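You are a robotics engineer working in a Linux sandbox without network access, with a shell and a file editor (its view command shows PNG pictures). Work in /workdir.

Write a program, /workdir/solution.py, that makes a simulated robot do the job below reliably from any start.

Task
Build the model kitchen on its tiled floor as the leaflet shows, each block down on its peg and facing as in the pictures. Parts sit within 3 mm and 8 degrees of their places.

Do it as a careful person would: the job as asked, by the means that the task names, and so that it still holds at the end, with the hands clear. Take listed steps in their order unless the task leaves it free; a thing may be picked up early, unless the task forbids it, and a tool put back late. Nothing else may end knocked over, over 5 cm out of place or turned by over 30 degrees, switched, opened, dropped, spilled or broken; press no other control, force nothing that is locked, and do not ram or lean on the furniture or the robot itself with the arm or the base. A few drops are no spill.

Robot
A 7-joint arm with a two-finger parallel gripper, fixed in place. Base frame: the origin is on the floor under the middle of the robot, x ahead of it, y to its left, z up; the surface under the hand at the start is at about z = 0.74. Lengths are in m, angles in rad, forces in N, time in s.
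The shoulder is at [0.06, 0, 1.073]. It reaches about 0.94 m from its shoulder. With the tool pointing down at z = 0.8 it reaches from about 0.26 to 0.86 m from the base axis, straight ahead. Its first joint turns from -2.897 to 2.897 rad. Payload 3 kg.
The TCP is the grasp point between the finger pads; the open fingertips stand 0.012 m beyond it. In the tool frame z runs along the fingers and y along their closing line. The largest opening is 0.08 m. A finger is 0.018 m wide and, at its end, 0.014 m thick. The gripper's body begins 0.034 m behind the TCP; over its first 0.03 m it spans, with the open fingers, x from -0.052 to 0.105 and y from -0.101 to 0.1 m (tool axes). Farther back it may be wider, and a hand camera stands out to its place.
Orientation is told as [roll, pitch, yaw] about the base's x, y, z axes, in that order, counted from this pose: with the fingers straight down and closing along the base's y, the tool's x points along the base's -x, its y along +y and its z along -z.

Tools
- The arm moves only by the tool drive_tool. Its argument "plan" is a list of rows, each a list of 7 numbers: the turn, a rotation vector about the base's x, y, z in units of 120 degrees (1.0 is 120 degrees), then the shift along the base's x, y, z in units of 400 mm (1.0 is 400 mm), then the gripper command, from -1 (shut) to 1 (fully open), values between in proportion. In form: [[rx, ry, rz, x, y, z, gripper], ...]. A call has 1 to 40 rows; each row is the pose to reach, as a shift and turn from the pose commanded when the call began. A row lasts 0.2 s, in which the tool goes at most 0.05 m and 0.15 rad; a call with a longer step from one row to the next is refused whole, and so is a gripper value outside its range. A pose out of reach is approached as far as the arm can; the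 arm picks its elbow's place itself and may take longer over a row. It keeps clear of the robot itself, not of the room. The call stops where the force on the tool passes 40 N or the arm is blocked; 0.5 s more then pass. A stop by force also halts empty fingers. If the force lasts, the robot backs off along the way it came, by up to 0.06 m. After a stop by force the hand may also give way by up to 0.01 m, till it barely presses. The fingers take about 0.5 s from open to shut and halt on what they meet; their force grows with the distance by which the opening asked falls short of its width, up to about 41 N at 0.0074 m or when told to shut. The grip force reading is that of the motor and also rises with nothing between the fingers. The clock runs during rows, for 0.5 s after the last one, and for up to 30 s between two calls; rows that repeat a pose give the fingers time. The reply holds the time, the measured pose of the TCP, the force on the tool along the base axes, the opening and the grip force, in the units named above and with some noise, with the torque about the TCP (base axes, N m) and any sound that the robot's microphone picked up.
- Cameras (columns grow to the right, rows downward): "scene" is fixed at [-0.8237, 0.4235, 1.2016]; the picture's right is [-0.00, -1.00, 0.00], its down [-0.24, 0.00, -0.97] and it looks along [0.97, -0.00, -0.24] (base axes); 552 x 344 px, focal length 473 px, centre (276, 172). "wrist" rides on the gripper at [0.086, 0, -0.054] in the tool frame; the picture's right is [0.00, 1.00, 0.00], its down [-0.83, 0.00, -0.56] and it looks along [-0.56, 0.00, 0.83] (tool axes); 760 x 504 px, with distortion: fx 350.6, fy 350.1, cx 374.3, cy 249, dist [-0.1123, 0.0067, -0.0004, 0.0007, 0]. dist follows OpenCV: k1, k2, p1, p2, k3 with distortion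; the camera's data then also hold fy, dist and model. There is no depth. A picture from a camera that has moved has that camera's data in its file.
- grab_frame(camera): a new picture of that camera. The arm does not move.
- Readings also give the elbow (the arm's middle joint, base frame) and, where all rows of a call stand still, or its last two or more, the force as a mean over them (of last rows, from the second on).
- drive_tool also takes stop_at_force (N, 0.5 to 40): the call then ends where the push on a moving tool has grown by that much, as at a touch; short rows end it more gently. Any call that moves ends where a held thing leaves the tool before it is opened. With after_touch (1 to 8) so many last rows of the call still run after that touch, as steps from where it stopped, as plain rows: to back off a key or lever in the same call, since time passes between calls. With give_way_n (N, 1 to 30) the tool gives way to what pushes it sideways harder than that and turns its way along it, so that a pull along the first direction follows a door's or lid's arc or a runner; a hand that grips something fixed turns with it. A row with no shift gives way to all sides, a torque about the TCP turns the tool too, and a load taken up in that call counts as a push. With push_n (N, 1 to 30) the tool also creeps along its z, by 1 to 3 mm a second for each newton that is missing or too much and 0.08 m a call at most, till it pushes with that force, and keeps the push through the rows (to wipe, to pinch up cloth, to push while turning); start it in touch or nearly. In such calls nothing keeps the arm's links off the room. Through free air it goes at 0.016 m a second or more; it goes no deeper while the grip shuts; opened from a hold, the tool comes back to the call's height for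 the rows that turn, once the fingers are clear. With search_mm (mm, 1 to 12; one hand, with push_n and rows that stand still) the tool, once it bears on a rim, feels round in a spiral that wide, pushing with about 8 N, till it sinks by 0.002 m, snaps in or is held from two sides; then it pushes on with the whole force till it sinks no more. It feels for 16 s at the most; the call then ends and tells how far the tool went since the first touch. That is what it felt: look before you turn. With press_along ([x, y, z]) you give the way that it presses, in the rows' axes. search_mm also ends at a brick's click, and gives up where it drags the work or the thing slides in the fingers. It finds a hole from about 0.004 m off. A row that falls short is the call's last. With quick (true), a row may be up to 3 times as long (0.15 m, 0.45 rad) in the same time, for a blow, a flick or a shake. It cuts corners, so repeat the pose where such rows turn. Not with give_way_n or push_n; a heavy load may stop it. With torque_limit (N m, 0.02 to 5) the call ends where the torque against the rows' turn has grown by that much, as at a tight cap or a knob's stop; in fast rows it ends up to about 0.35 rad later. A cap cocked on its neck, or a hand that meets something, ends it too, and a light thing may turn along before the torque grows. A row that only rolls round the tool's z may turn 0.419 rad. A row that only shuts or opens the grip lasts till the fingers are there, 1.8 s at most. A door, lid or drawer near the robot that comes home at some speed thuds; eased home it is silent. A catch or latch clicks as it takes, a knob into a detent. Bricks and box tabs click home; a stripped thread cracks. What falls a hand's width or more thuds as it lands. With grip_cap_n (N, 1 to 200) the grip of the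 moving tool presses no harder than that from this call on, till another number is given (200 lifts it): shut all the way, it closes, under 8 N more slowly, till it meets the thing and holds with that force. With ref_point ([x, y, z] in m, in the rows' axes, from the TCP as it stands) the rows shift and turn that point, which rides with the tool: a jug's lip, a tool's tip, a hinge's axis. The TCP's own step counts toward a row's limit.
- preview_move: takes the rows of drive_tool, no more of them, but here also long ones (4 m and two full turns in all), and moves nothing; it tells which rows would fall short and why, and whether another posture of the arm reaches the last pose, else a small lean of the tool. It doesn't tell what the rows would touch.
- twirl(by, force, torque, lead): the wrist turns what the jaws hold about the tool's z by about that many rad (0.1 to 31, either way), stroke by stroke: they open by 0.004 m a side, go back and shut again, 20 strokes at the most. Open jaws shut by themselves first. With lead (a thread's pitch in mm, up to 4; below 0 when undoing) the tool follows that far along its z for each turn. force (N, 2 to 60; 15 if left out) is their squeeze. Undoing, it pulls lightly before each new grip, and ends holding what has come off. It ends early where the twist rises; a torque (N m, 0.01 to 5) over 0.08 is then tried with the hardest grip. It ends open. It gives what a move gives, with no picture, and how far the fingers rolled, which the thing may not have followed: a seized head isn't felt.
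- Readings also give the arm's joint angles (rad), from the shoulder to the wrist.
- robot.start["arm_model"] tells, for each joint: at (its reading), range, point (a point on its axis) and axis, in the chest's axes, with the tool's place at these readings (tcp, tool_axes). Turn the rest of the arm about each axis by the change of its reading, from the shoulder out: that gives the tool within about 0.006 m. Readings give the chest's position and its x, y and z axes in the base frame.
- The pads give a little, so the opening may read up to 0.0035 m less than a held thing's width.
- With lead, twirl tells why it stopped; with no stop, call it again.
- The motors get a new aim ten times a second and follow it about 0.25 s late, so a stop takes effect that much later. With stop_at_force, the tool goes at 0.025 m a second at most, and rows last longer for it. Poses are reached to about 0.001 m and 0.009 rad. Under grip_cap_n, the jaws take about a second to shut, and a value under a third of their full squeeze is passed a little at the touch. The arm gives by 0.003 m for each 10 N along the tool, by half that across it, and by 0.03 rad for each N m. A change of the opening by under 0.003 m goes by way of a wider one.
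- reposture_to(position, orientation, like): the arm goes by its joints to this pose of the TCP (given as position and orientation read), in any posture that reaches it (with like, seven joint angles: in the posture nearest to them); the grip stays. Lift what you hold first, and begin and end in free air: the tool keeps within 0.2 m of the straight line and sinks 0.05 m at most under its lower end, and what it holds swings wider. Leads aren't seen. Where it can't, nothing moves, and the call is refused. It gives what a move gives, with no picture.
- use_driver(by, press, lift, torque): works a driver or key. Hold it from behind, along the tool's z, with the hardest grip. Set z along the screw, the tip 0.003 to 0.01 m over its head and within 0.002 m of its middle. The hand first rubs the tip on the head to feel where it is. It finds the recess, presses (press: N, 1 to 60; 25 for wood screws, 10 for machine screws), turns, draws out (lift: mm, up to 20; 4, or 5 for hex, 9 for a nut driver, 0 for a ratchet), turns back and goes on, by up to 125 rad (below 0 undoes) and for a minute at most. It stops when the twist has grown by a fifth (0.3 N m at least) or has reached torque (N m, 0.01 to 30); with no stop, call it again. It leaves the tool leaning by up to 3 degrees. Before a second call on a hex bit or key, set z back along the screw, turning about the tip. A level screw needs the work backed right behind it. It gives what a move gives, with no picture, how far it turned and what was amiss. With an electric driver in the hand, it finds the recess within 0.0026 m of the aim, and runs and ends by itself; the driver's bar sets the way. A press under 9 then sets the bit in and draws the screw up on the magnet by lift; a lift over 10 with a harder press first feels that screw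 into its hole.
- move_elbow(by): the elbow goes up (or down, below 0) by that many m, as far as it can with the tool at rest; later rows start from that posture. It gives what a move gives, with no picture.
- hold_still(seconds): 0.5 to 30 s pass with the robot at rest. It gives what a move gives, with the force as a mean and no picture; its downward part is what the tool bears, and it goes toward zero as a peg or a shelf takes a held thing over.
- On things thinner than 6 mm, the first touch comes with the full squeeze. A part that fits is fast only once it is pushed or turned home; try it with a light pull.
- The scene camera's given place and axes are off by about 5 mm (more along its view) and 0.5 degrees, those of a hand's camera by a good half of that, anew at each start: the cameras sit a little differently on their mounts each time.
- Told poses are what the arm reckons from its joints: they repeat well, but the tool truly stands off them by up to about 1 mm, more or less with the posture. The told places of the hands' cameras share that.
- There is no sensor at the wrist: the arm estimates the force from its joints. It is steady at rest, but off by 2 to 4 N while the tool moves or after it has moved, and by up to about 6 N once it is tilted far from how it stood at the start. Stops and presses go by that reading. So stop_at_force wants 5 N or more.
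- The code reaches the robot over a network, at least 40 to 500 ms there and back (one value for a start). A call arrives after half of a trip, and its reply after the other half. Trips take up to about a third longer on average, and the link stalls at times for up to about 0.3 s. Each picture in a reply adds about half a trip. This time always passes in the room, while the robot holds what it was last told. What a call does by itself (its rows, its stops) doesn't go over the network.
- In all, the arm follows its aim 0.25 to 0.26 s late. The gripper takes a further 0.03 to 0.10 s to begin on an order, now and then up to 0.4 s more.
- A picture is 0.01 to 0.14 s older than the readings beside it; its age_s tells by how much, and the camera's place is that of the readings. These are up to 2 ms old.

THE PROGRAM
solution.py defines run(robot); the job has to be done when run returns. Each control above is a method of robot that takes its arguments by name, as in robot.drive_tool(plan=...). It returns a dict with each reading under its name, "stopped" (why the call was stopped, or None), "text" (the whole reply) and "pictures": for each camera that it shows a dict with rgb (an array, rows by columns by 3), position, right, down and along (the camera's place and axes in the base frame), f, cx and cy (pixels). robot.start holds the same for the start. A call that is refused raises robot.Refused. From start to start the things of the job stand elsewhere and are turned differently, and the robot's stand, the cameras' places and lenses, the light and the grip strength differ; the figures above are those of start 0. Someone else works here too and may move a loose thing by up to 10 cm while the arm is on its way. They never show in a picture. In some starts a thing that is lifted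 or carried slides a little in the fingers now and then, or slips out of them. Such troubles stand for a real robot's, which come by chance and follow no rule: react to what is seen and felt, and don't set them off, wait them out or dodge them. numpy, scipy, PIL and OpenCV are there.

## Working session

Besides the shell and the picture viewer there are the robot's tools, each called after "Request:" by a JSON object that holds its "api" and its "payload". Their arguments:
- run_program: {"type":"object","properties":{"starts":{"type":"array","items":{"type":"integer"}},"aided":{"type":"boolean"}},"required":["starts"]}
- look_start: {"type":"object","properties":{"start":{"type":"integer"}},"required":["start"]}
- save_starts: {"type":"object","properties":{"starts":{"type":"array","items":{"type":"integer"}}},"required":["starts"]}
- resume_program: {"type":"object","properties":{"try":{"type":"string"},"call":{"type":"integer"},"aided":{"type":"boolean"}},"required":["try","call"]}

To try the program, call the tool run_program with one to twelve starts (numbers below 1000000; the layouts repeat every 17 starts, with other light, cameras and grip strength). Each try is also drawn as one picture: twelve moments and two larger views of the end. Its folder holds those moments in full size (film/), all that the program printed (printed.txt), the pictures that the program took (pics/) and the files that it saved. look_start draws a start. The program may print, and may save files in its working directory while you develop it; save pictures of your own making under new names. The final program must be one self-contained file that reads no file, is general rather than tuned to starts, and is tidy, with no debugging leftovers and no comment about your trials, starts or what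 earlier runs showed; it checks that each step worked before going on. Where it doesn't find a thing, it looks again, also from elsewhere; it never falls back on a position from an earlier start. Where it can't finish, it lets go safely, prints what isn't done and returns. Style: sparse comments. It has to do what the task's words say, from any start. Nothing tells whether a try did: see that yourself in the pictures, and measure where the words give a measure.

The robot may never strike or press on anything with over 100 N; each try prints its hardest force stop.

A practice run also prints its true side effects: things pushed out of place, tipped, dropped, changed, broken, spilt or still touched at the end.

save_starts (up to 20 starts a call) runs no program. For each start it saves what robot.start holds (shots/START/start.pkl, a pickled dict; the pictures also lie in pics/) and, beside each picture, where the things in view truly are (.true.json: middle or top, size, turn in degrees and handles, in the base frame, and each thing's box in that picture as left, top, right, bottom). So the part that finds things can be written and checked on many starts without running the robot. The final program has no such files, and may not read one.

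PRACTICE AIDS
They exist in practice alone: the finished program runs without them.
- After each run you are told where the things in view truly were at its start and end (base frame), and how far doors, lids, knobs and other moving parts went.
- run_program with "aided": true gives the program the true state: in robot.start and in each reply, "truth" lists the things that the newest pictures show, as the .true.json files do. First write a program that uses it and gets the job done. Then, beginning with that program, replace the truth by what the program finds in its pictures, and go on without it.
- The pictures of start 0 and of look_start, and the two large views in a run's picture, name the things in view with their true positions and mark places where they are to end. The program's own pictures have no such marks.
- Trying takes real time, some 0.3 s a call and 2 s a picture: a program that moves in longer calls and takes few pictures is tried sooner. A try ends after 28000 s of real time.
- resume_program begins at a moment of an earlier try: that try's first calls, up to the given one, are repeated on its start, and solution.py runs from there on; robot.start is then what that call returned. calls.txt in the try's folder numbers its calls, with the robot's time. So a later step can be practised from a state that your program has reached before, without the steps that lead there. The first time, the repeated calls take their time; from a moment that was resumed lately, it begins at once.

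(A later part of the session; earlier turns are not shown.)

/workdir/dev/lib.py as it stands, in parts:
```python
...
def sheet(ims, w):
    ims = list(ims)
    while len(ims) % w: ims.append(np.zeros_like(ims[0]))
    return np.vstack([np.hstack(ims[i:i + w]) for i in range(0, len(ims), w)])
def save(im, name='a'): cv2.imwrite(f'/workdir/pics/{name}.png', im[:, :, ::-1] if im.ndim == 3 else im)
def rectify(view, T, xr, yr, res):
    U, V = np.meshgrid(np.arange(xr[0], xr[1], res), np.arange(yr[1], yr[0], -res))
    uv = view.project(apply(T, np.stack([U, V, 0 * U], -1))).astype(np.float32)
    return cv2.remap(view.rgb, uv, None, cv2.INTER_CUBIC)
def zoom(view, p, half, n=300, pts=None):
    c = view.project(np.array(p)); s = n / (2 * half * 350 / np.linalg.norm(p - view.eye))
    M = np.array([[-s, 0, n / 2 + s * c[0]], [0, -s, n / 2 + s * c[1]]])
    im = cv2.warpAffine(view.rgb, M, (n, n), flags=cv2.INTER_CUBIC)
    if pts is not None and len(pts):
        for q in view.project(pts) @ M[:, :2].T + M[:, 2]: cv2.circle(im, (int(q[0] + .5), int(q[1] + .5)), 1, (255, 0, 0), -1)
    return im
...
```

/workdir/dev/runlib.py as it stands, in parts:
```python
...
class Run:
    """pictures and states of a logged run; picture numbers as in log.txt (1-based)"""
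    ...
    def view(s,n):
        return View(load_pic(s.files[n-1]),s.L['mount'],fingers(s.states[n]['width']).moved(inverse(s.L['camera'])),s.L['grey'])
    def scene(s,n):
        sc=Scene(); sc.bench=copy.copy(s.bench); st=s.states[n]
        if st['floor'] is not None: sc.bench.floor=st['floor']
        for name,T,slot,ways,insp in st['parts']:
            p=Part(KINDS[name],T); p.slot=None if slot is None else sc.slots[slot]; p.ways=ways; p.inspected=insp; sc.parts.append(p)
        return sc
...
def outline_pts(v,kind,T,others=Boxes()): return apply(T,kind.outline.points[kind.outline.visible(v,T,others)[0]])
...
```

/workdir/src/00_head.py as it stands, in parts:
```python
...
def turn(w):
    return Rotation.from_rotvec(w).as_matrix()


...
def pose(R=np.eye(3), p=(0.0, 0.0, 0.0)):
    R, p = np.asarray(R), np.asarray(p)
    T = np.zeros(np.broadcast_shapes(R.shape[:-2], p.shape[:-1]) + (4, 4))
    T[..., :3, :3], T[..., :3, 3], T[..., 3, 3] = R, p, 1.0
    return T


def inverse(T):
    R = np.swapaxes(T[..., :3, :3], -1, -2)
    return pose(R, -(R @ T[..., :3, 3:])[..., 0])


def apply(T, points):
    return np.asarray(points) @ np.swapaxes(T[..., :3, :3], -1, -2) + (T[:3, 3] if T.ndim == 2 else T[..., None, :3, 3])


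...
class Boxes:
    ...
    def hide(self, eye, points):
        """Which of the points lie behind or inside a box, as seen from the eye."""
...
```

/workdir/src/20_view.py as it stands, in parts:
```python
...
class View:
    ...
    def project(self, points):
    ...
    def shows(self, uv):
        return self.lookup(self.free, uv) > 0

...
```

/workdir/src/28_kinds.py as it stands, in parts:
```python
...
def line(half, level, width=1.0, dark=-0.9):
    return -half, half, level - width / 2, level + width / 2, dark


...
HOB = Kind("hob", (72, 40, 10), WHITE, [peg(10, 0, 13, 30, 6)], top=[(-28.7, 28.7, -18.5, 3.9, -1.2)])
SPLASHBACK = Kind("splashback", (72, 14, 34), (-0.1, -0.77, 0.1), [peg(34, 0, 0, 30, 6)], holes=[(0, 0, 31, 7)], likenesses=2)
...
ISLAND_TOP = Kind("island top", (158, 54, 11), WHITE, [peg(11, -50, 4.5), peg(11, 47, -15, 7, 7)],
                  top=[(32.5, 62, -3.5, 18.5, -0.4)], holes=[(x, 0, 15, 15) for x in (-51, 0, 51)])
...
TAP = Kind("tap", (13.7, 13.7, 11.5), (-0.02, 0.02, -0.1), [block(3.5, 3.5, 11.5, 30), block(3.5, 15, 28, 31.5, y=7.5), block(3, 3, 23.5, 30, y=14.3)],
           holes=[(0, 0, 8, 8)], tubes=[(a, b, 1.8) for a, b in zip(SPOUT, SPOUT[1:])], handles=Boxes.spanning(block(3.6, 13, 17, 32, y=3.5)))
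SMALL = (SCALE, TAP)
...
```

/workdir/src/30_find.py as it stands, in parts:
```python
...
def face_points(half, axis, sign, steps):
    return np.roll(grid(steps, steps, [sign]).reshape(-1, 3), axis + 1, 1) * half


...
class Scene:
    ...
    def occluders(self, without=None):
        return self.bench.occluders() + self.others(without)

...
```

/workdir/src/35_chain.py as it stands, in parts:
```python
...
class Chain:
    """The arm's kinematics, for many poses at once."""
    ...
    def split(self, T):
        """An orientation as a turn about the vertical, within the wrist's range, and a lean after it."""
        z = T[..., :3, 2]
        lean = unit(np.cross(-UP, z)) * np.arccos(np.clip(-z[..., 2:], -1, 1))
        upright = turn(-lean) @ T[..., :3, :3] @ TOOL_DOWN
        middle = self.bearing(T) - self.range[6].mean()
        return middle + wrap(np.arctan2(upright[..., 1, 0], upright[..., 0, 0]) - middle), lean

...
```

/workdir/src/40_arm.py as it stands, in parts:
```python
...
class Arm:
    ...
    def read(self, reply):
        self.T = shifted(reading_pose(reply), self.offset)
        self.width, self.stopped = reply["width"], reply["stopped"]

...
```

```bash
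cd /workdir; sed -n 1225,1400p runs/014_start4/log.txt | cut -c1-200 | grep -v -E "^  [0-9]+ pic" | sed 's/the force on the tool.*//' | head -150
```

```text
# check_hold  =>  share 0.82 d [ 0.   0.3 -0.4] rot [-0.1 -0.3 -0.5]
# put (-30.5,-50.0,56.5 y0.0 t0.0) slot
  753 t=1645 cpu=312 n=27  [0.363, 0.3074, 0.8482] w 0.0535 F [-0.8, -0.5, 0.9] q -0.8 -1.1 1.7 2.5 1.4 1.2 -2.4  
# check_hold  =>  share 0.75 d [ 0.   0.3 -0.4] rot [-0.1 -0.3 -0.5]
  755 t=1647 cpu=313 n=4 {'stop_at_force': 8} [0.363, 0.3067, 0.8379] w 0.0535 F [-1.8, -0.5, -0.8] q -0.8 -1.1 1.7 2.5 1.4 1.1 -2.4  
  756 t=1649 cpu=313 n=9 {'stop_at_force': 8} [0.3827, 0.3226, 0.8386] w 0.0535 F [-1.7, -1.1, 0.3] q -0.9 -1.1 1.7 2.4 1.4 1.1 -2.4  
  757 t=1650 cpu=313 n=2  [0.3816, 0.322, 0.8387] w 0.0535 F [-1.0, -0.4, -0.2] q -0.9 -1.1 1.7 2.4 1.4 1.1 -2.4  
  758 t=1651 cpu=313 n=2  [0.3816, 0.322, 0.8387] w 0.0535 F [-0.7, -0.7, 0.3] q -0.9 -1.1 1.7 2.4 1.4 1.1 -2.4  
  759 t=1652 cpu=313 n=2  [0.3825, 0.3222, 0.8383] w 0.0535 F [-0.4, 0.2, -1.2] q -0.9 -1.1 1.7 2.4 1.4 1.1 -2.4  
  760 t=1654 cpu=313 n=10 {'stop_at_force': 7} [0.3826, 0.3221, 0.83] w 0.0535 F [-0.7, 0.0, 0.7] q -0.9 -1.1 1.8 2.4 1.4 1.1 -2.4 stopped in row 8: 
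# lower (-30.6,-49.7,56.5 y-0.3 t0.4) => True (-30.3,-49.4,57.2 y-0.1 t0.6)
  761 t=1656 cpu=313 n=1  [0.3826, 0.3221, 0.83] w 0.0653 F [-0.4, 0.3, 0.1] q -0.9 -1.1 1.8 2.4 1.4 1.1 -2.4  
  762 t=1658 cpu=313 n=6  [0.3819, 0.321, 0.8903] w 0.0653 F [-0.9, 0.0, 0.8] q -0.8 -1.1 1.6 2.4 1.3 1.2 -2.4  
# misfit <island top (-30.6,-49.7,56.5 y-0.3 t0.4) riv0> slot  => (-30.4,-49.6,56.2 y-0.1 t0.1) 0.8839 0.0011 
# inspect <tap (223.0,106.2,-8.3 y-176.6 t0.5) riv23>
  764 t=1662 cpu=313 n=16  [0.6353, 0.2701, 0.822] w 0.0795 F [-0.4, -0.9, 1.7] q -1.8 -1.1 1.9 1.9 1.6 1.3 -2.0  
  766 t=1667 cpu=313 n=23  [0.6676, 0.2912, 0.818] w 0.0795 F [-2.1, -0.3, -0.3] q -2.3 -1.3 2.1 1.0 1.1 1.8 -3.1  
  768 t=1674 cpu=313 n=28  [0.6493, 0.2865, 0.8607] w 0.0795 F [-0.3, -0.4, -0.1] q -1.8 -1.3 1.8 1.5 1.3 1.6 -0.5  
  769 t=1678 cpu=313 n=17  [0.638, 0.2825, 0.825] w 0.0795 F [0.3, -0.4, 0.2] q -1.7 -1.4 1.8 1.7 1.5 1.4 0.9  
#     find_small 1.0171 <tap (223.4,106.0,-8.8 y-178.2 t0.8) riv23>
#     refind_small (223.5,106.1,-8.8 y-177.4 t0.8) 0.6107
#     orient tap [-0.   3.8  4.7  5.4 19.9]
  771 t=1686 cpu=315 n=31  [0.6352, 0.1774, 0.857] w 0.0795 F [0.8, 0.4, -0.1] q -1.8 -1.2 1.8 2.0 1.8 1.6 -2.3  
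#     refit (223.2,106.1,-9.3 y-176.6 t0.0) 0.7356
#     refit (223.3,106.0,-8.9 y-178.3 t0.0) 0.6388
#     orient tap [-0.   6.1  8.1  8.6 25.8]
  773 t=1693 cpu=315 n=31  [0.6499, 0.3067, 0.8221] w 0.0795 F [-1.3, -0.3, 0.5] q -2.2 -1.0 2.5 1.3 0.4 1.3 -3.6  
#     refit (223.3,105.5,-9.3 y-177.0 t0.0) 0.6927
#     refit (223.4,105.9,-9.1 y-177.0 t0.0) 0.6467
#     orient tap [-0.   7.3  9.4 12.1 33.1]
  775 t=1700 cpu=315 n=32  [0.6088, 0.2283, 0.892] w 0.0795 F [-0.9, -0.1, 0.9] q -1.7 -0.8 2.0 2.0 1.1 0.9 -1.5  
#     refit (223.2,106.2,-9.3 y-174.6 t0.0) 0.6510
#     refit (223.3,106.0,-9.1 y-176.8 t0.0) 0.7027
#     orient tap [-0.   8.7 11.  13.7 38.6]
# take <tap (223.5,106.0,-9.0 y-176.4 t1.7) riv1> grasp(w14 c0.17 at[ 0. -0. 14.] z[ 0.    0.5  -0.87] x[0.  0.9 0.5])
  777 t=1706 cpu=317 n=13  [0.6532, 0.313, 0.8223] w 0.0353 F [-0.7, -0.7, -0.3] q -2.1 -1.3 2.1 1.1 0.7 1.6 -0.6  
#     refit (223.7,105.5,-9.3 y-177.7 t0.0) 0.6697
#     refit (223.4,105.9,-9.0 y-176.8 t0.0) 0.6513
  779 t=1707 cpu=317 n=1  [0.6536, 0.3118, 0.8165] w 0.0353 F [-1.7, 0.5, 0.4] q -2.1 -1.3 2.1 1.0 0.7 1.7 -0.6  
  780 t=1710 cpu=317 n=13 {'stop_at_force': 8} [0.6362, 0.293, 0.7734] w 0.0353 F [-0.7, -2.2, -0.7] q -2.0 -1.3 2.1 1.2 0.8 1.6 -0.7  
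  781 t=1711 cpu=317 n=3 {'stop_at_force': 8} [0.6349, 0.2911, 0.7693] w 0.0353 F [-0.5, -1.4, 0.2] q -2.0 -1.3 2.1 1.2 0.8 1.6 -0.7  
  782 t=1712 cpu=317 n=1  [0.6349, 0.2911, 0.7693] w 0.0132 F [-0.7, -1.3, 0.5] q -2.0 -1.3 2.1 1.2 0.8 1.6 -0.7  
  783 t=1713 cpu=317 n=4  [0.6351, 0.2908, 0.7948] w 0.0132 F [-2.8, -1.5, -0.2] q -2.0 -1.3 2.1 1.2 0.7 1.6 -0.7  
# check_hold  =>  share 0.70 d [ 0.4 -0.1 -1.1] rot [0.  1.3 0.1]
# put (240.0,-19.6,-9.3 y60.0 t0.0) None
  785 t=1720 cpu=317 n=30  [0.5581, 0.1908, 0.7862] w 0.0132 F [0.0, -0.7, 1.0] q -1.9 -1.0 2.1 2.1 1.6 1.3 0.6  
# check_hold  =>  share 0.64 d [ 1.8 -0.1 -2.1] rot [0.  1.6 0.1]
  787 t=1722 cpu=317 n=4 {'stop_at_force': 8} [0.5579, 0.1906, 0.7752] w 0.0132 F [-1.0, 0.6, 0.7] q -1.9 -1.0 2.1 2.1 1.6 1.3 0.6  
  788 t=1722 cpu=317 n=1 {'stop_at_force': 8} [0.5591, 0.1901, 0.7751] w 0.0132 F [-0.8, 0.2, -0.9] q -1.9 -1.0 2.1 2.1 1.6 1.3 0.6  
  789 t=1724 cpu=317 n=2  [0.558, 0.1897, 0.776] w 0.0132 F [-0.4, -0.7, -0.3] q -1.9 -1.0 2.1 2.1 1.6 1.3 0.6  
  790 t=1724 cpu=317 n=2  [0.559, 0.1899, 0.7751] w 0.0132 F [0.5, 0.2, 0.4] q -1.9 -1.0 2.1 2.1 1.6 1.3 0.6  
  791 t=1726 cpu=317 n=2  [0.5589, 0.1899, 0.7751] w 0.0132 F [0.6, 0.5, 0.6] q -1.9 -1.0 2.1 2.1 1.6 1.3 0.6  
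  792 t=1727 cpu=317 n=10 {'stop_at_force': 7} [0.5585, 0.1902, 0.7693] w 0.0132 F [-1.1, 0.4, 0.6] q -1.9 -1.0 2.1 2.1 1.6 1.3 0.6 stopped in row 7: 
  793 t=1729 cpu=317 n=6 {'stop_at_force': 7} [0.5585, 0.1902, 0.7693] w 0.0132 F [-0.7, 0.0, 2.1] q -1.9 -1.0 2.1 2.1 1.6 1.3 0.6 stopped in row 4: 
# lower (240.0,-19.6,-9.3 y60.0 t0.0) => False (239.7,-19.4,-6.5 y59.9 t0.5)
# !! put the tap did not go down
  794 t=1731 cpu=317 n=7 {'stop_at_force': 8} [0.5579, 0.1902, 0.7995] w 0.0132 F [0.0, -0.2, 0.8] q -1.8 -1.0 2.0 2.1 1.5 1.3 0.6  
# set_down 
# check_hold  =>  share 0.59 d [ 5.1 -0.2 -4. ] rot [0.1 2.4 0.1]
# put (290.0,60.4,-9.3 y60.0 t0.0) None
  796 t=1736 cpu=321 n=7  [0.6514, 0.2095, 0.7811] w 0.0132 F [-1.3, 0.8, 0.0] q -2.1 -1.1 2.1 1.8 1.5 1.3 0.7  
# check_hold  =>  share 0.62 d [ 5.1 -0.2 -4. ] rot [0.1 2.4 0.1]
  798 t=1738 cpu=321 n=3 {'stop_at_force': 8} [0.6512, 0.2093, 0.7722] w 0.0132 F [-0.3, 1.3, -0.1] q -2.1 -1.1 2.1 1.8 1.5 1.3 0.7  
  799 t=1738 cpu=321 n=1 {'stop_at_force': 8} [0.651, 0.2103, 0.7719] w 0.0132 F [-0.8, -0.3, 0.0] q -2.1 -1.1 2.1 1.8 1.5 1.3 0.7  
  800 t=1739 cpu=321 n=2  [0.6512, 0.2093, 0.7731] w 0.0132 F [-1.3, 0.1, 1.5] q -2.1 -1.1 2.1 1.8 1.5 1.3 0.7  
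  801 t=1740 cpu=321 n=2  [0.6514, 0.209, 0.7721] w 0.0132 F [-2.1, 0.3, 2.0] q -2.1 -1.1 2.1 1.8 1.5 1.3 0.7  
  802 t=1741 cpu=321 n=2  [0.65, 0.2099, 0.7723] w 0.0132 F [-0.6, 1.1, 0.4] q -2.1 -1.1 2.1 1.8 1.5 1.3 0.7  
  803 t=1743 cpu=321 n=10 {'stop_at_force': 7} [0.6502, 0.2102, 0.7695] w 0.0132 F [0.2, 0.2, 0.0] q -2.1 -1.1 2.1 1.8 1.6 1.3 0.7 stopped in row 5: 
  804 t=1744 cpu=321 n=8 {'stop_at_force': 7} [0.6503, 0.2102, 0.7695] w 0.0132 F [-0.4, 0.6, 1.3] q -2.1 -1.1 2.1 1.8 1.6 1.3 0.7 stopped in row 4: 
# lower (290.0,60.4,-9.3 y60.0 t0.0) => False (289.2,60.3,-3.0 y59.7 t0.3)
# !! put the tap did not go down
  805 t=1746 cpu=321 n=7 {'stop_at_force': 8} [0.6503, 0.2102, 0.7992] w 0.0132 F [-0.2, -0.3, -0.7] q -2.0 -1.1 2.1 1.8 1.5 1.4 0.7  
# set_down 
# check_hold  =>  share 0.55 d [ 5.1 -0.2 -4. ] rot [0.1 2.4 0.1]
# put (370.0,10.4,-9.3 y60.0 t0.0) None
  807 t=1752 cpu=324 n=7  [0.6727, 0.1178, 0.7813] w 0.0132 F [-0.6, 0.5, 0.9] q -2.2 -1.1 2.1 1.7 1.5 1.4 0.6  
# check_hold  =>  share 0.58 d [ 5.1 -0.2 -4. ] rot [0.1 2.4 0.1]
  809 t=1754 cpu=325 n=4 {'stop_at_force': 8} [0.6725, 0.1186, 0.7724] w 0.0132 F [0.8, -1.3, 1.2] q -2.2 -1.2 2.1 1.7 1.5 1.4 0.6  
  810 t=1755 cpu=325 n=1 {'stop_at_force': 8} [0.6729, 0.1174, 0.7726] w 0.0132 F [-1.0, 0.2, -0.2] q -2.2 -1.2 2.1 1.7 1.5 1.4 0.6  
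  811 t=1756 cpu=325 n=2  [0.6728, 0.1177, 0.7724] w 0.0132 F [-1.2, -1.1, 0.2] q -2.2 -1.2 2.1 1.7 1.5 1.4 0.6  
  812 t=1758 cpu=325 n=10 {'stop_at_force': 7} [0.6727, 0.1177, 0.7696] w 0.0132 F [-2.4, 0.6, 1.3] q -2.2 -1.2 2.1 1.7 1.5 1.4 0.6 stopped in row 6: 
  813 t=1759 cpu=325 n=8 {'stop_at_force': 7} [0.6728, 0.1177, 0.7696] w 0.0132 F [-3.3, 0.2, 0.7] q -2.2 -1.2 2.1 1.7 1.5 1.4 0.6 stopped in row 3: 
# lower (370.0,10.4,-9.3 y60.0 t0.0) => False (370.3,10.5,-2.9 y60.1 t0.4)
# !! put the tap did not go down
  814 t=1761 cpu=326 n=7 {'stop_at_force': 8} [0.6726, 0.1181, 0.7995] w 0.0132 F [-1.4, -0.1, -0.2] q -2.2 -1.1 2.1 1.7 1.5 1.4 0.6  
# set_down 
# check_hold  =>  share 0.58 d [ 5.1 -0.2 -4. ] rot [0.1 2.4 0.1]
# put (320.0,-69.6,-9.3 y60.0 t0.0) None
  816 t=1767 cpu=329 n=7  [0.5804, 0.0962, 0.7813] w 0.0132 F [-0.6, 0.8, 0.2] q -2.0 -1.0 2.0 2.1 1.5 1.4 0.5  
# check_hold  =>  share 0.61 d [ 1.1 -0.2 -1.7] rot [0.1 1.3 0.1]
  818 t=1768 cpu=329 n=2 {'stop_at_force': 8} [0.5808, 0.0957, 0.7768] w 0.0132 F [-0.2, -0.6, -1.2] q -2.1 -1.0 2.0 2.1 1.5 1.4 0.4  
  819 t=1769 cpu=329 n=1 {'stop_at_force': 8} [0.5803, 0.0982, 0.7753] w 0.0132 F [-1.3, -0.6, -0.2] q -2.1 -1.0 2.0 2.1 1.5 1.4 0.5  
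  820 t=1771 cpu=329 n=9 {'stop_at_force': 7} [0.5803, 0.0987, 0.7696] w 0.0132 F [-1.1, 0.2, 1.6] q -2.1 -1.0 2.1 2.1 1.5 1.4 0.4 stopped in row 6: 
  821 t=1772 cpu=329 n=5 {'stop_at_force': 7} [0.5803, 0.0986, 0.7695] w 0.0132 F [-0.8, 0.9, 1.1] q -2.1 -1.0 2.1 2.1 1.5 1.4 0.4 stopped in row 3: 
# lower (320.0,-69.6,-9.3 y60.0 t0.0) => True (320.0,-69.5,-6.9 y59.9 t0.4)
  822 t=1773 cpu=329 n=1  [0.5803, 0.0986, 0.7695] w 0.0254 F [-0.5, 0.8, 0.0] q -2.1 -1.0 2.1 2.1 1.5 1.4 0.4  
  823 t=1775 cpu=329 n=6  [0.5876, 0.071, 0.8222] w 0.0254 F [-0.9, -2.5, -0.4] q -2.1 -1.0 2.0 2.1 1.4 1.4 0.5  
# recover 
  825 t=1776 cpu=329 n=3  [0.5879, 0.0708, 0.935] w 0.0254 F [-0.2, -0.2, 1.7] q -1.9 -0.8 1.7 2.1 1.2 1.5 0.6  
  826 t=1781 cpu=329 n=18  [0.6257, 0.1943, 0.984] w 0.0799 F [-1.9, 0.1, -0.4] q -1.8 -1.0 1.8 1.7 0.8 1.6 0.2  
  828 t=1785 cpu=330 n=15  [0.5952, 0.1055, 0.9833] w 0.0799 F [0.2, -1.2, 0.8] q -1.6 -0.8 1.7 2.1 0.6 1.1 -0.9  
  830 t=1787 cpu=330 n=8  [0.6573, 0.0433, 0.9838] w 0.0799 F [-1.5, 0.7, -0.5] q -2.1 -0.7 1.9 1.7 0.6 1.4 -1.2  
  832 t=1791 cpu=330 n=14  [0.7464, 0.075, 0.984] w 0.0799 F [-2.8, -0.9, 1.1] q -2.4 -0.9 2.2 1.3 0.5 1.4 -2.0  
  834 t=1794 cpu=330 n=12  [0.7129, 0.1941, 0.9514] w 0.0799 F [-3.0, -2.2, 0.1] q -2.2 -1.3 2.1 0.9 0.3 1.8 -1.3  
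# update  [ 0.13 -0.24] [0.61 0.21] => None missing []
# <scale (257.9,228.9,-20.1 y-95.8 t3.6) riv4>
# <tap (320.3,-69.6,-9.2 y60.7 t0.0) riv1>
# recover 
  836 t=1800 cpu=330 n=24  [0.5128, 0.2641, 0.9835] w 0.0799 F [-2.0, 1.3, -1.1] q -1.4 -1.0 1.6 2.0 0.8 1.6 0.3  
  838 t=1803 cpu=330 n=14  [0.4826, 0.1754, 0.9837] w 0.0799 F [-0.8, -0.2, 0.5] q -1.1 -0.8 1.4 2.4 0.7 1.1 -0.8  
  840 t=1806 cpu=331 n=8  [0.5436, 0.1142, 0.984] w 0.0799 F [-0.6, -0.1, -1.0] q -1.5 -0.6 1.6 2.1 0.6 1.3 -1.1  
  842 t=1810 cpu=331 n=14  [0.6326, 0.1451, 0.9837] w 0.0799 F [-1.7, -1.0, 0.3] q -1.9 -0.6 2.0 1.8 0.4 1.3 -1.9  
  844 t=1814 cpu=331 n=18  [0.6199, 0.2524, 0.9492] w 0.0799 F [-2.5, -1.7, 1.6] q -2.2 -1.2 2.1 0.9 0.5 2.1 -0.7  
# update  [ 2.1028754e-09 -2.4000000e-01] [0.48 0.18] => None missing []
# <scale (257.9,228.9,-20.1 y-95.8 t3.6) riv4>
# <tap (320.3,-69.6,-9.2 y60.7 t0.0) riv1>
# inspect <tap (320.3,-69.6,-9.2 y60.7 t0.0) riv1>
  846 t=1818 cpu=331 n=17  [0.5729, 0.0789, 0.8224] w 0.0799 F [-0.7, -1.0, 0.4] q -2.0 -0.6 2.2 2.3 1.4 0.8 -2.1  
  848 t=1824 cpu=331 n=25  [0.5643, 0.1133, 0.8213] w 0.0799 F [-0.7, -2.3, 0.4] q -1.5 -1.0 2.0 2.3 1.3 0.6 0.3  
  850 t=1831 cpu=332 n=31  [0.5998, 0.0915, 0.8176] w 0.0799 F [0.3, -0.2, 1.1] q -2.3 -0.7 2.4 1.9 0.7 1.1 -2.3  
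  851 t=1834 cpu=332 n=11  [0.6105, 0.0862, 0.8166] w 0.0799 F [0.2, 1.0, 0.8] q -2.4 -0.8 2.4 1.7 0.7 1.4 -3.1  
# creep [-0.3 -0.   0.5]
#     find_small 1.1047 <tap (321.0,-69.8,-8.5 y59.7 t1.0) riv23>
#     refind_small (321.0,-69.8,-8.5 y59.8 t0.9) 0.6533
#     orient tap [-0.   7.1  7.1  7.9 21.4]
  853 t=1841 cpu=333 n=19  [0.6043, 0.1203, 0.8185] w 0.0799 F [-1.3, 0.0, 0.4] q -2.5 -0.7 2.8 1.8 -0.0 1.2 -3.6  
#     refit (320.7,-70.5,-9.1 y59.8 t0.0) 0.7372
#     refit (320.7,-69.8,-8.8 y60.0 t0.0) 0.6617
#     orient tap [-0.   8.5  9.1 10.4 29.4]
  855 t=1849 cpu=334 n=36  [0.5364, -0.0069, 0.8567] w 0.0799 F [0.6, -0.4, 1.2] q -2.4 -0.3 2.3 2.5 1.3 0.8 -2.3  
#     refit (320.6,-69.3,-9.2 y57.4 t0.0) 0.7097
#     refit (320.7,-69.9,-8.8 y59.7 t0.0) 0.7086
#     orient tap [-0.  11.  11.3 12.6 37.9]
# take <tap (320.7,-69.9,-8.8 y59.1 t0.6) riv0> grasp(w14 c0.32 at[ 0.  0. 10.] z[ 0. -0. -1.] x[ 0.  1. -0.])
  857 t=1856 cpu=334 n=30  [0.5793, 0.0972, 0.8251] w 0.0353 F [-0.5, -2.1, 1.4] q -1.8 -0.8 2.1 2.2 1.1 0.8 0.8  
#     refit (321.2,-69.8,-9.2 y61.4 t0.0) 0.7149
#     refit (320.8,-69.7,-8.8 y60.4 t0.0) 0.7188
  859 t=1857 cpu=335 n=1  [0.5812, 0.0978, 0.8216] w 0.0353 F [-1.9, -1.2, 0.7] q -1.8 -0.8 2.1 2.2 1.1 0.8 0.8  
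  860 t=1860 cpu=335 n=13 {'stop_at_force': 8} [0.5802, 0.0975, 0.7694] w 0.0353 F [-1.7, 0.5, 1.0] q -1.9 -0.9 2.2 2.2 1.2 0.8 0.7  
  861 t=1862 cpu=335 n=2 {'stop_at_force': 8} [0.5804, 0.0978, 0.7658] w 0.0353 F [-0.8, -0.8, 1.1] q -1.9 -0.9 2.2 2.2 1.2 0.8 0.7  
  862 t=1862 cpu=335 n=1  [0.5803, 0.0978, 0.7658] w 0.0135 F [0.1, -1.2, 1.4] q -1.9 -0.9 2.2 2.2 1.2 0.8 0.7  
```

```bash
cd /workdir; cat > /tmp/a.py <<'E'
import re,glob,numpy as np
for f in sorted(glob.glob('/workdir/runs/01[34]_start*/log.txt')):
    cur=None;L=[]
    def flush():
        if cur and any(np.abs(x[1]).max()>1.7 or np.abs(x[2]).max()>2.6 for x in L if len(x)==3 and not isinstance(x,str)):
            print(f.split('/')[-2],cur[:150]); 
            for x in L: print('      ',x if isinstance(x,str) else f'{x[0]} {x[1]} {x[2]}')
    for l in open(f):
        if l.startswith('# take'): flush(); cur=l.strip(); L=[]
        m=re.search(r'share ([\d.]+) d \[(.*?)\] rot \[(.*?)\]',l)
        if m: L.append((float(m[1]),np.array(m[2].split(),float),np.array(m[3].split(),float)))
        if l.startswith('# lower') or l.startswith('# !!') or l.startswith('# misfit'): L.append(l.strip()[:120].split('slot')[-1])
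    flush()
E
python3 /tmp/a.py | cut -c1-170 | head -150
```

```text
014_start1 # take <larder (292.5,-1.5,58.9 y-166.4 t0.2) riv0> grasp(w40 c1.00 at[ 0.  0. 58.] z[ 0.  0. -1.] x[1. 0. 0.])
       0.72 [-1.6 -0.  -3.8] [0.2 0.2 0. ]
       # !! travel the larder slipped out of the fingers
014_start1 # take <tap (443.0,102.9,-8.7 y-9.5 t1.9) riv0> grasp(w14 c0.26 at[ 0. -1. 12.] z[ 0.    0.26 -0.97] x[ 0.  -1.  -0.3])
       0.69 [ 0.6  0.4 -1.8] [ 0.  0. -0.]
       0.73 [ 0.6  0.4 -1.8] [ 0.  0. -0.]
       # lower (17.1,-65.3,68.0 y-0.0 t0.2) => False (17.7,-65.3,75.0 y0.0 t0.5)
       0.73 [ 0.6  0.4 -1.8] [ 0.  0. -0.]
       # lower (17.2,-64.4,68.0 y0.5 t0.1) => False (16.8,-63.7,75.3 y0.3 t0.3)
       0.73 [ 0.6  0.4 -1.8] [ 0.  0. -0.]
       # lower (17.2,-64.6,68.1 y0.5 t0.1) => True (15.5,-65.8,69.1 y0.4 t0.2)
         => (16.1,-65.2,68.1 y0.8 t0.9) 0.8180 0.0006
014_start11 # take <larder (216.1,264.7,44.8 y3.4 t38.8) riv0> grasp(w40 c0.99 at[  0. -12.  14.] z[ 0.    0.87 -0.5 ] x[ 0.  -0.5 -0.9])
       0.83 [-4.8  0.3 -2.3] [-0.   0.3 -0. ]
       0.91 [-5.3  0.4 -2.5] [-0.1  0.2  0. ]
       # lower (80.3,170.4,58.5 y90.0 t0.0) => False (80.3,170.3,64.6 y90.1 t0.1)
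       # !! put the larder did not go down
       0.92 [-5.3  0.4 -2.5] [-0.1  0.2  0. ]
       0.86 [-5.3  0.4 -2.9] [-0.1  0.2  0. ]
       # lower (200.4,-29.5,58.5 y30.0 t0.0) => False (201.1,-29.5,65.5 y30.0 t0.1)
       # !! put the larder did not go down
       0.84 [-5.3  0.4 -2.9] [-0.1  0.2  0. ]
       0.91 [-5.5  0.4 -2.3] [-0.2  0.4  0.1]
       # lower (410.4,30.6,58.5 y60.0 t0.0) => False (409.9,31.0,64.8 y60.1 t0.1)
       # !! put the larder did not go down
       0.93 [-5.5  0.4 -2.3] [-0.2  0.4  0.1]
       0.86 [-5.5  0.4 -2.3] [-0.2  0.4  0.1]
       # lower (540.4,-79.4,48.5 y0.0 t0.0) => False (540.6,-79.2,54.9 y0.0 t0.2)
       # !! put the larder did not go down
       0.85 [-4.8  0.4 -2. ] [-0.2  0.3  0. ]
       0.86 [-4.8  0.4 -2. ] [-0.2  0.3  0. ]
       # !! watch the island unit is no longer where it was
       0.86 [-4.8  0.4 -2. ] [-0.2  0.3  0. ]
       0.87 [-4.8  0.4 -2. ] [-0.2  0.3  0. ]
       # !! watch the tap is no longer where it was
       0.87 [-4.8  0.4 -2. ] [-0.2  0.3  0. ]
       # !! travel the arm did not get where it was sent
       0.85 [-4.8  0.4 -2. ] [-0.2  0.3  0. ]
       0.94 [-4.8  0.4 -2. ] [-0.2  0.3  0. ]
       # lower (-409.6,-79.8,58.5 y120.0 t0.0) => False (-409.5,-79.5,64.1 y120.4 t0.1)
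       # !! put the larder did not go down
014_start2 # take <fridge (556.4,5.0,-4.7 y79.8 t90.0) riv0> grasp(w40 c1.00 at[-1.  0. -0.] z[0.97 0.   0.26] x[-0.3  0.   1. ])
       0.87 [-3.4  0.5 -1.3] [ 0.1  0.1 -0.2]
       0.9 [-0.3  0.6 -0.2] [ 0.1  0.2 -0.1]
       # lower (539.9,-89.4,-5.0 y-64.0 t90.0) => True (539.9,-89.6,-4.9 y-170.8 t89.9)
014_start2 # take <tap (440.7,54.1,-8.6 y177.2 t0.6) riv0> grasp(w14 c0.32 at[ 0.  0. 10.] z[ 0. -0. -1.] x[ 0.  1. -0.])
       0.58 [ 2.6  0.7 -2.3] [ 0.   2.4 -0. ]
       0.77 [ 2.6  0.7 -2.3] [ 0.   2.4 -0. ]
       # lower (17.6,-65.2,68.1 y-0.0 t0.1) => True (17.9,-64.2,70.5 y-0.1 t0.4)
         => (17.8,-66.3,68.0 y-0.6 t0.6) 0.6414 0.0016
014_start2 # take <scale (68.8,183.8,-9.9 y175.7 t1.1) riv0> grasp(w24 c0.24 at[ 0. -3. 12.] z[ 0.    0.26 -0.97] x[0.  1.  0.3])
       0.62 [ 1.5  0.4 -2.6] [ 0.1  0.5 -0.1]
       0.64 [-0.2  0.5 -1.8] [ 0.1 -1.1 -0.1]
       # lower (-80.4,-45.4,67.3 y179.8 t0.1) => True (-80.9,-45.1,68.3 y179.9 t0.3)
         => (-80.7,-45.9,67.4 y-180.0 t1.9) 0.8621 0.0008
014_start3 # take <wide drawer (-255.5,-142.8,5.4 y-0.1 t15.8) riv0> grasp(w40 c1.00 at[-1.  0.  5.] z[ 0.26  0.   -0.97] x[1.  0.  0.3])
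       0.68 [-4.2  0.2 14. ] [-0.4 -0.2  0.4]
       0.65 [-4.2  0.2 14. ] [-0.4 -0.2  0.4]
       # lower (20.1,61.9,26.4 y0.0 t0.2) => True (20.0,62.3,26.4 y0.4 t0.3)
         => (20.0,61.4,25.8 y0.7 t0.2) 0.7755 0.0010
014_start3 # take <hood (-481.5,167.0,-13.5 y109.2 t90.4) riv0> grasp(w36 c1.00 at[21. -4.  0.] z[0. 1. 0.] x[-1.  0.  0.])
       0.66 [-4.   0.  19.3] [  0.2 -12.2  -0.1]
       0.75 [-4.   0.  19.3] [  0.2 -12.2  -0.1]
       # lower (-389.0,-79.5,-4.0 y90.0 t90.0) => True (-389.0,-79.1,-3.4 y90.0 t90.1)
014_start4 # take <splashback (-360.9,141.9,-8.1 y-59.2 t90.0) riv0> grasp(w72 c0.39 at[ 0. 11. 12.] z[ 0.   -0.87 -0.5 ] x[ 0.  -0.5  0.9])
       0.93 [-0.7 -0.2  0.7] [ 0.2  4.5 -0.2]
       0.87 [-0.7 -0.2 -1. ] [ 0.3 -0.9 -0.3]
       # lower (90.0,-49.6,17.0 y-90.0 t0.0) => True (89.7,-49.4,17.5 y-89.9 t0.0)
014_start4 # take <hood (-217.1,-53.9,3.4 y10.0 t0.3) riv0> grasp(w58 c1.00 at[0. 0. 4.] z[ 0. -0. -1.] x[ 0.  1. -0.])
       0.75 [-1.4 -0.1 21.8] [-0.   0.7 -0. ]
       0.71 [-1.4 -0.1 21.8] [-0.   0.7 -0. ]
       # lower (20.5,71.4,114.2 y0.2 t0.4) => True (21.0,72.0,114.2 y-0.1 t0.6)
         => (21.2,71.1,113.6 y0.0 t0.0) 0.6066 0.0007
014_start4 # take <larder (351.9,285.2,-4.5 y-157.0 t89.9) riv0> grasp(w40 c0.45 at[24.  0.  1.] z[-0.87  0.    0.5 ] x[-0.5  0.  -0.9])
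       0.66 [-4.8  0.1  2.1] [ 0.6 -1.1 -0.9]
       0.72 [-4.5 -0.   3. ] [ 0.3 -0.2 -0.7]
       # lower (540.0,-39.6,-5.0 y-26.6 t90.0) => True (540.5,-39.7,-4.7 y84.0 t89.9)
014_start4 # take <larder (232.2,275.1,-4.5 y-8.9 t90.0) riv0> grasp(w40 c1.00 at[  0. -11. -36.] z[0.   0.97 0.26] x[ 0.  -0.3  1. ])
       0.9 [ 2.1 -0.1  0.4] [-0.  -0.2  0. ]
       0.82 [ 5.8 -0.3  0.1] [ 0.1  1.8 -0.3]
       # lower (540.0,30.4,-5.0 y-150.0 t90.0) => True (540.5,30.8,-4.9 y-150.1 t89.9)
014_start4 # take <tap (223.5,106.0,-9.0 y-176.4 t1.7) riv1> grasp(w14 c0.17 at[ 0. -0. 14.] z[ 0.    0.5  -0.87] x[0.  0.9 0.5])
       0.7 [ 0.4 -0.1 -1.1] [0.  1.3 0.1]
       0.64 [ 1.8 -0.1 -2.1] [0.  1.6 0.1]
       # lower (240.0,-19.6,-9.3 y60.0 t0.0) => False (239.7,-19.4,-6.5 y59.9 t0.5)
       # !! put the tap did not go down
       0.59 [ 5.1 -0.2 -4. ] [0.1 2.4 0.1]
       0.62 [ 5.1 -0.2 -4. ] [0.1 2.4 0.1]
       # lower (290.0,60.4,-9.3 y60.0 t0.0) => False (289.2,60.3,-3.0 y59.7 t0.3)
       # !! put the tap did not go down
       0.55 [ 5.1 -0.2 -4. ] [0.1 2.4 0.1]
       0.58 [ 5.1 -0.2 -4. ] [0.1 2.4 0.1]
       # lower (370.0,10.4,-9.3 y60.0 t0.0) => False (370.3,10.5,-2.9 y60.1 t0.4)
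       # !! put the tap did not go down
       0.58 [ 5.1 -0.2 -4. ] [0.1 2.4 0.1]
       0.61 [ 1.1 -0.2 -1.7] [0.1 1.3 0.1]
       # lower (320.0,-69.6,-9.3 y60.0 t0.0) => True (320.0,-69.5,-6.9 y59.9 t0.4)
014_start4 # take <tap (320.7,-69.9,-8.8 y59.1 t0.6) riv0> grasp(w14 c0.32 at[ 0.  0. 10.] z[ 0. -0. -1.] x[ 0.  1. -0.])
       0.56 [-1.7 -0.4  0.4] [0.1 2.9 0. ]
       0.68 [ 6.7 -0.2 -5. ] [0.1 4.2 0.1]
       # lower (16.6,-64.8,67.8 y-0.1 t0.1) => False (16.5,-62.6,73.8 y-0.0 t0.3)
       0.68 [ 2.7 -0.3 -2.5] [0.1 2.5 0.1]
       # lower (16.4,-64.9,68.7 y-0.1 t0.3) => True (16.4,-63.9,70.4 y-0.0 t0.6)
         => (16.5,-66.4,68.8 y0.1 t0.6) 0.5330 0.0013
```

```bash
cd /workdir; cat > /tmp/a.py <<'E'
exec(open('/workdir/dev/runlib.py').read())
ims=[]
for name in ('013_start0','014_start1','014_start2','014_start4'):
    R=Run(name); prev=None
    for n,st in sorted(R.states.items()):
        if st['held']=='tap' and prev!='tap': h=st['hold']; k=0
        if st['held']=='tap' and k<2:
            k+=1
            v=R.view(n); tool=v.told@inverse(R.L['camera']); T=tool@h
            print(name,n)
            c=apply(T,(0,0.003,0.008))
            ims.append(np.vstack([zoom(v,c,0.028,380),zoom(v,c,0.028,380,outline_pts(v,TAP,T))]))
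        prev=st['held']
save(sheet(ims,5))
E
python3 /tmp/a.py
```

```text
013_start0 141
013_start0 142
014_start1 160
014_start1 161
014_start2 150
014_start2 151
014_start4 241
014_start4 242
014_start4 266
014_start4 267
```

View /workdir/pics/a.png

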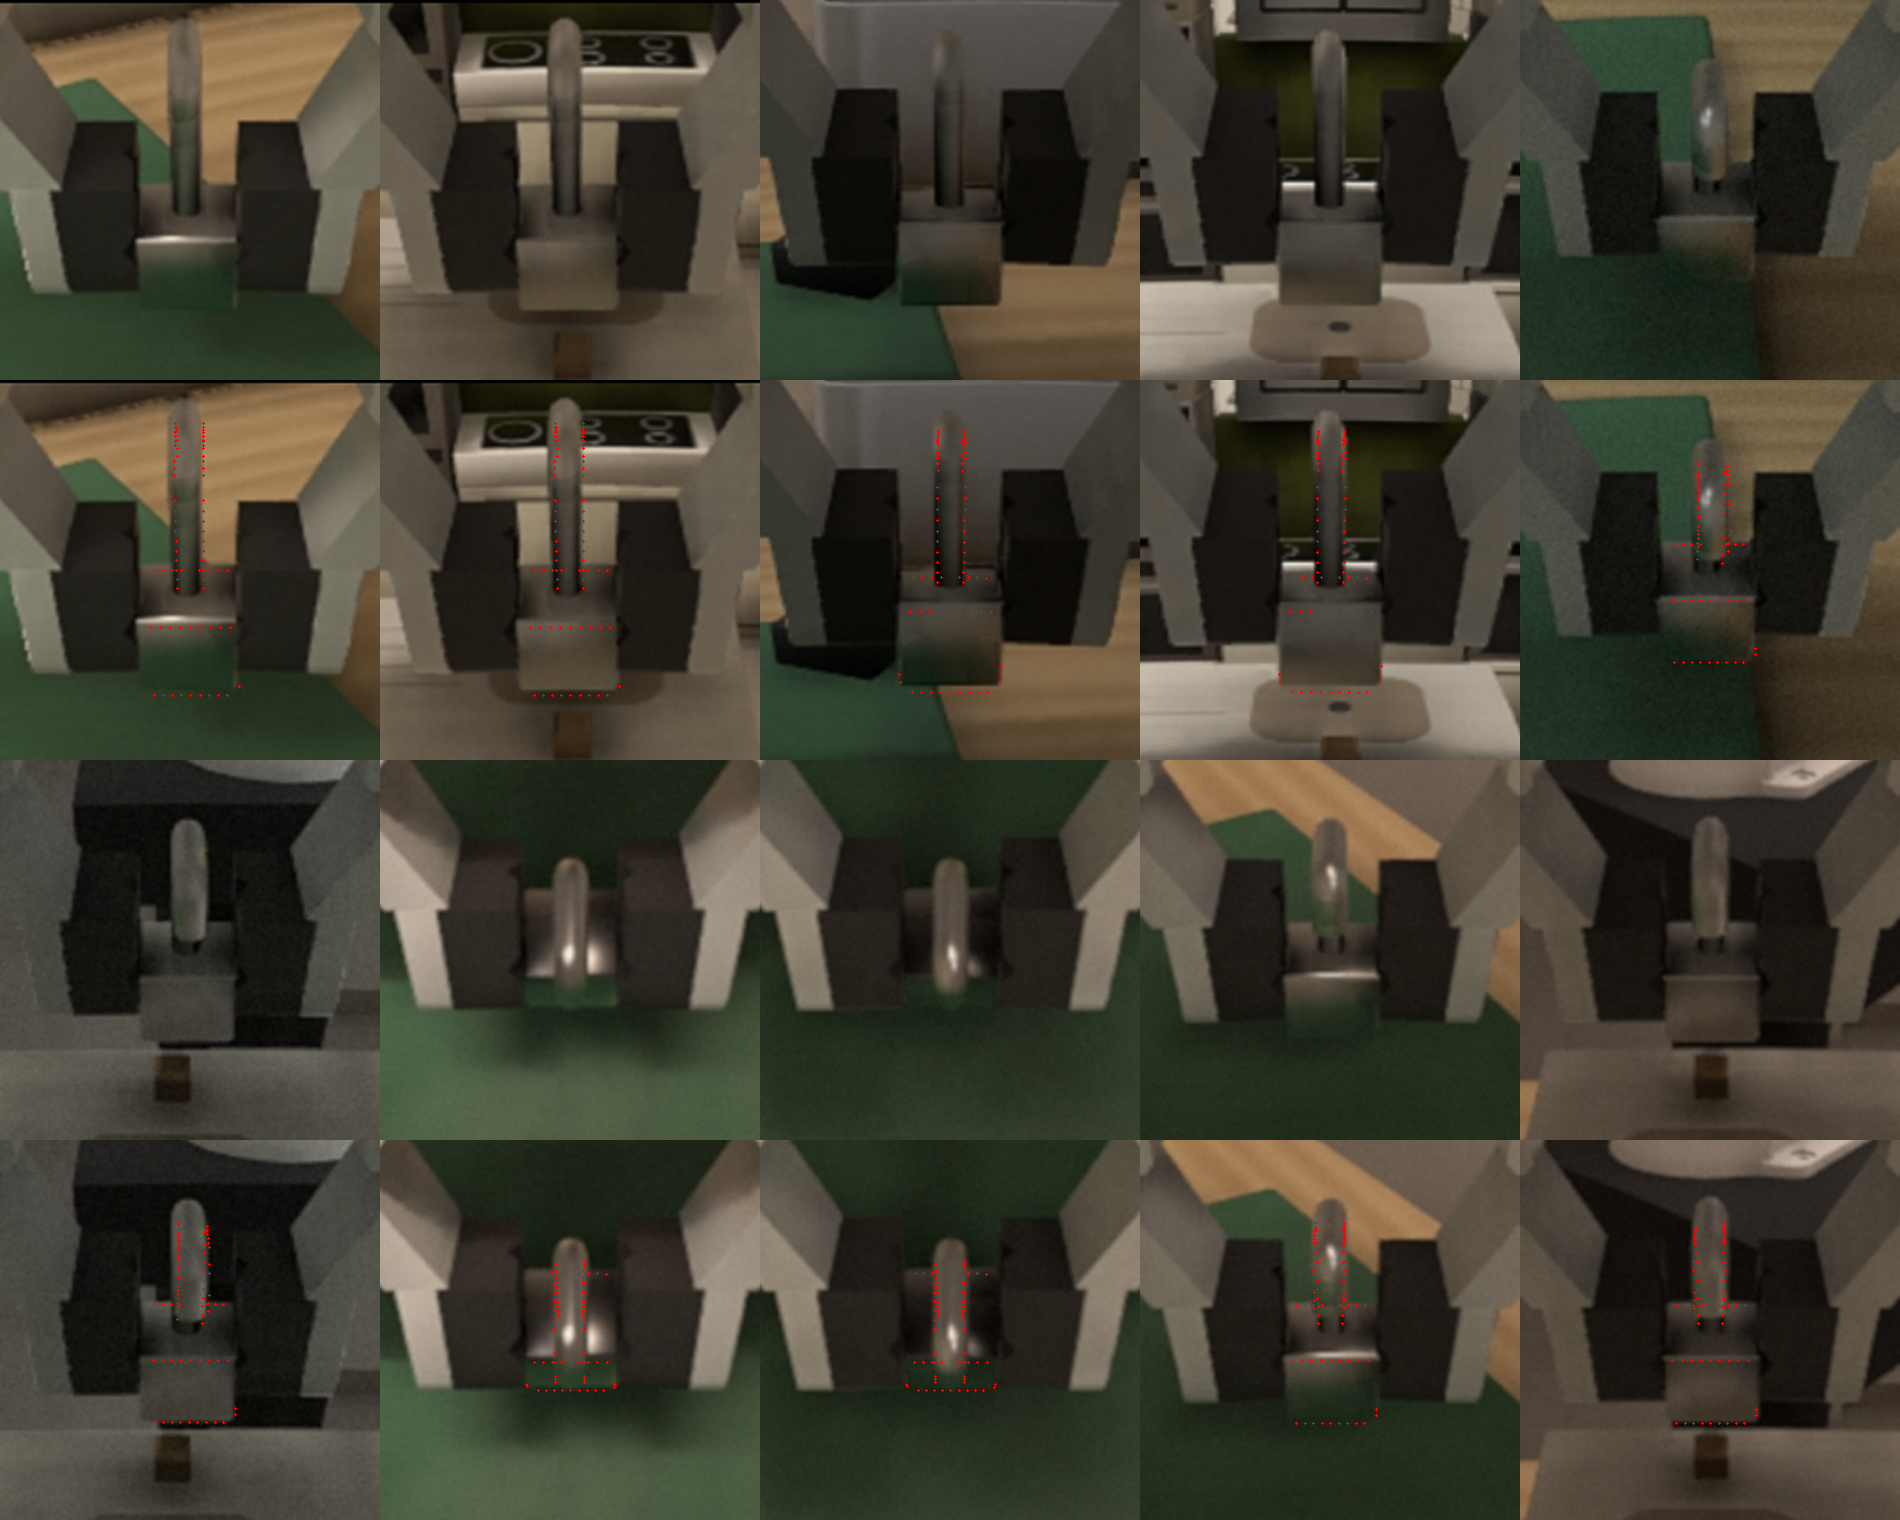

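```bash
cd /workdir
cat > /tmp/a.py <<'E'
exec(open('/workdir/dev/runlib.py').read())
ims=[]
for name in ('014_start2','014_start1'):
  R=Run(name)
  best={}
  for n,st in sorted(R.states.items()):
    if st['held']: continue
    sc=R.scene(n); v=None
    for p in sc.parts:
        if not p.inspected or p.kind in SMALL or p.kind in (HOB,ISLAND_TOP,SPLASHBACK): continue
        eye=(st['T']@R.L['camera'])[:3,3]; e=apply(inverse(p.T),eye); d=np.linalg.norm(e)
        q=-e[1]/d/d
        if q>best.get(p.kind.name,(2,))[0]:
            v=v or R.view(n)
            pts=apply(p.T,face_points(p.kind.half,1,-1,(-.95,0,.95)))
            if v.shows(v.project(pts)).all() and not sc.occluders(p).hide(v.eye,pts).any(): best[p.kind.name]=(q,n,p)
  for k,(q,n,p) in best.items():
    h=p.kind.half; F=p.T@pose(turn([math.pi/2,0,0]),(0,-h[1],-h[2]))
    im=rectify(R.view(n),F,(-.04,.04),(-.005,.085),.00025); im=np.clip(im*(170/np.percentile(im,90)),0,255).astype(np.uint8)
    for z in range(0,81,5): cv2.line(im,(0,int((85-z)*4)),(10+10*(z%10==0),int((85-z)*4)),(255,0,0),1)
    cv2.putText(im,k,(30,15),0,.5,(255,0,0),1); ims.append(im)
save(sheet(ims,6))
E
python3 /tmp/a.py
```

```text
(no output)
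```

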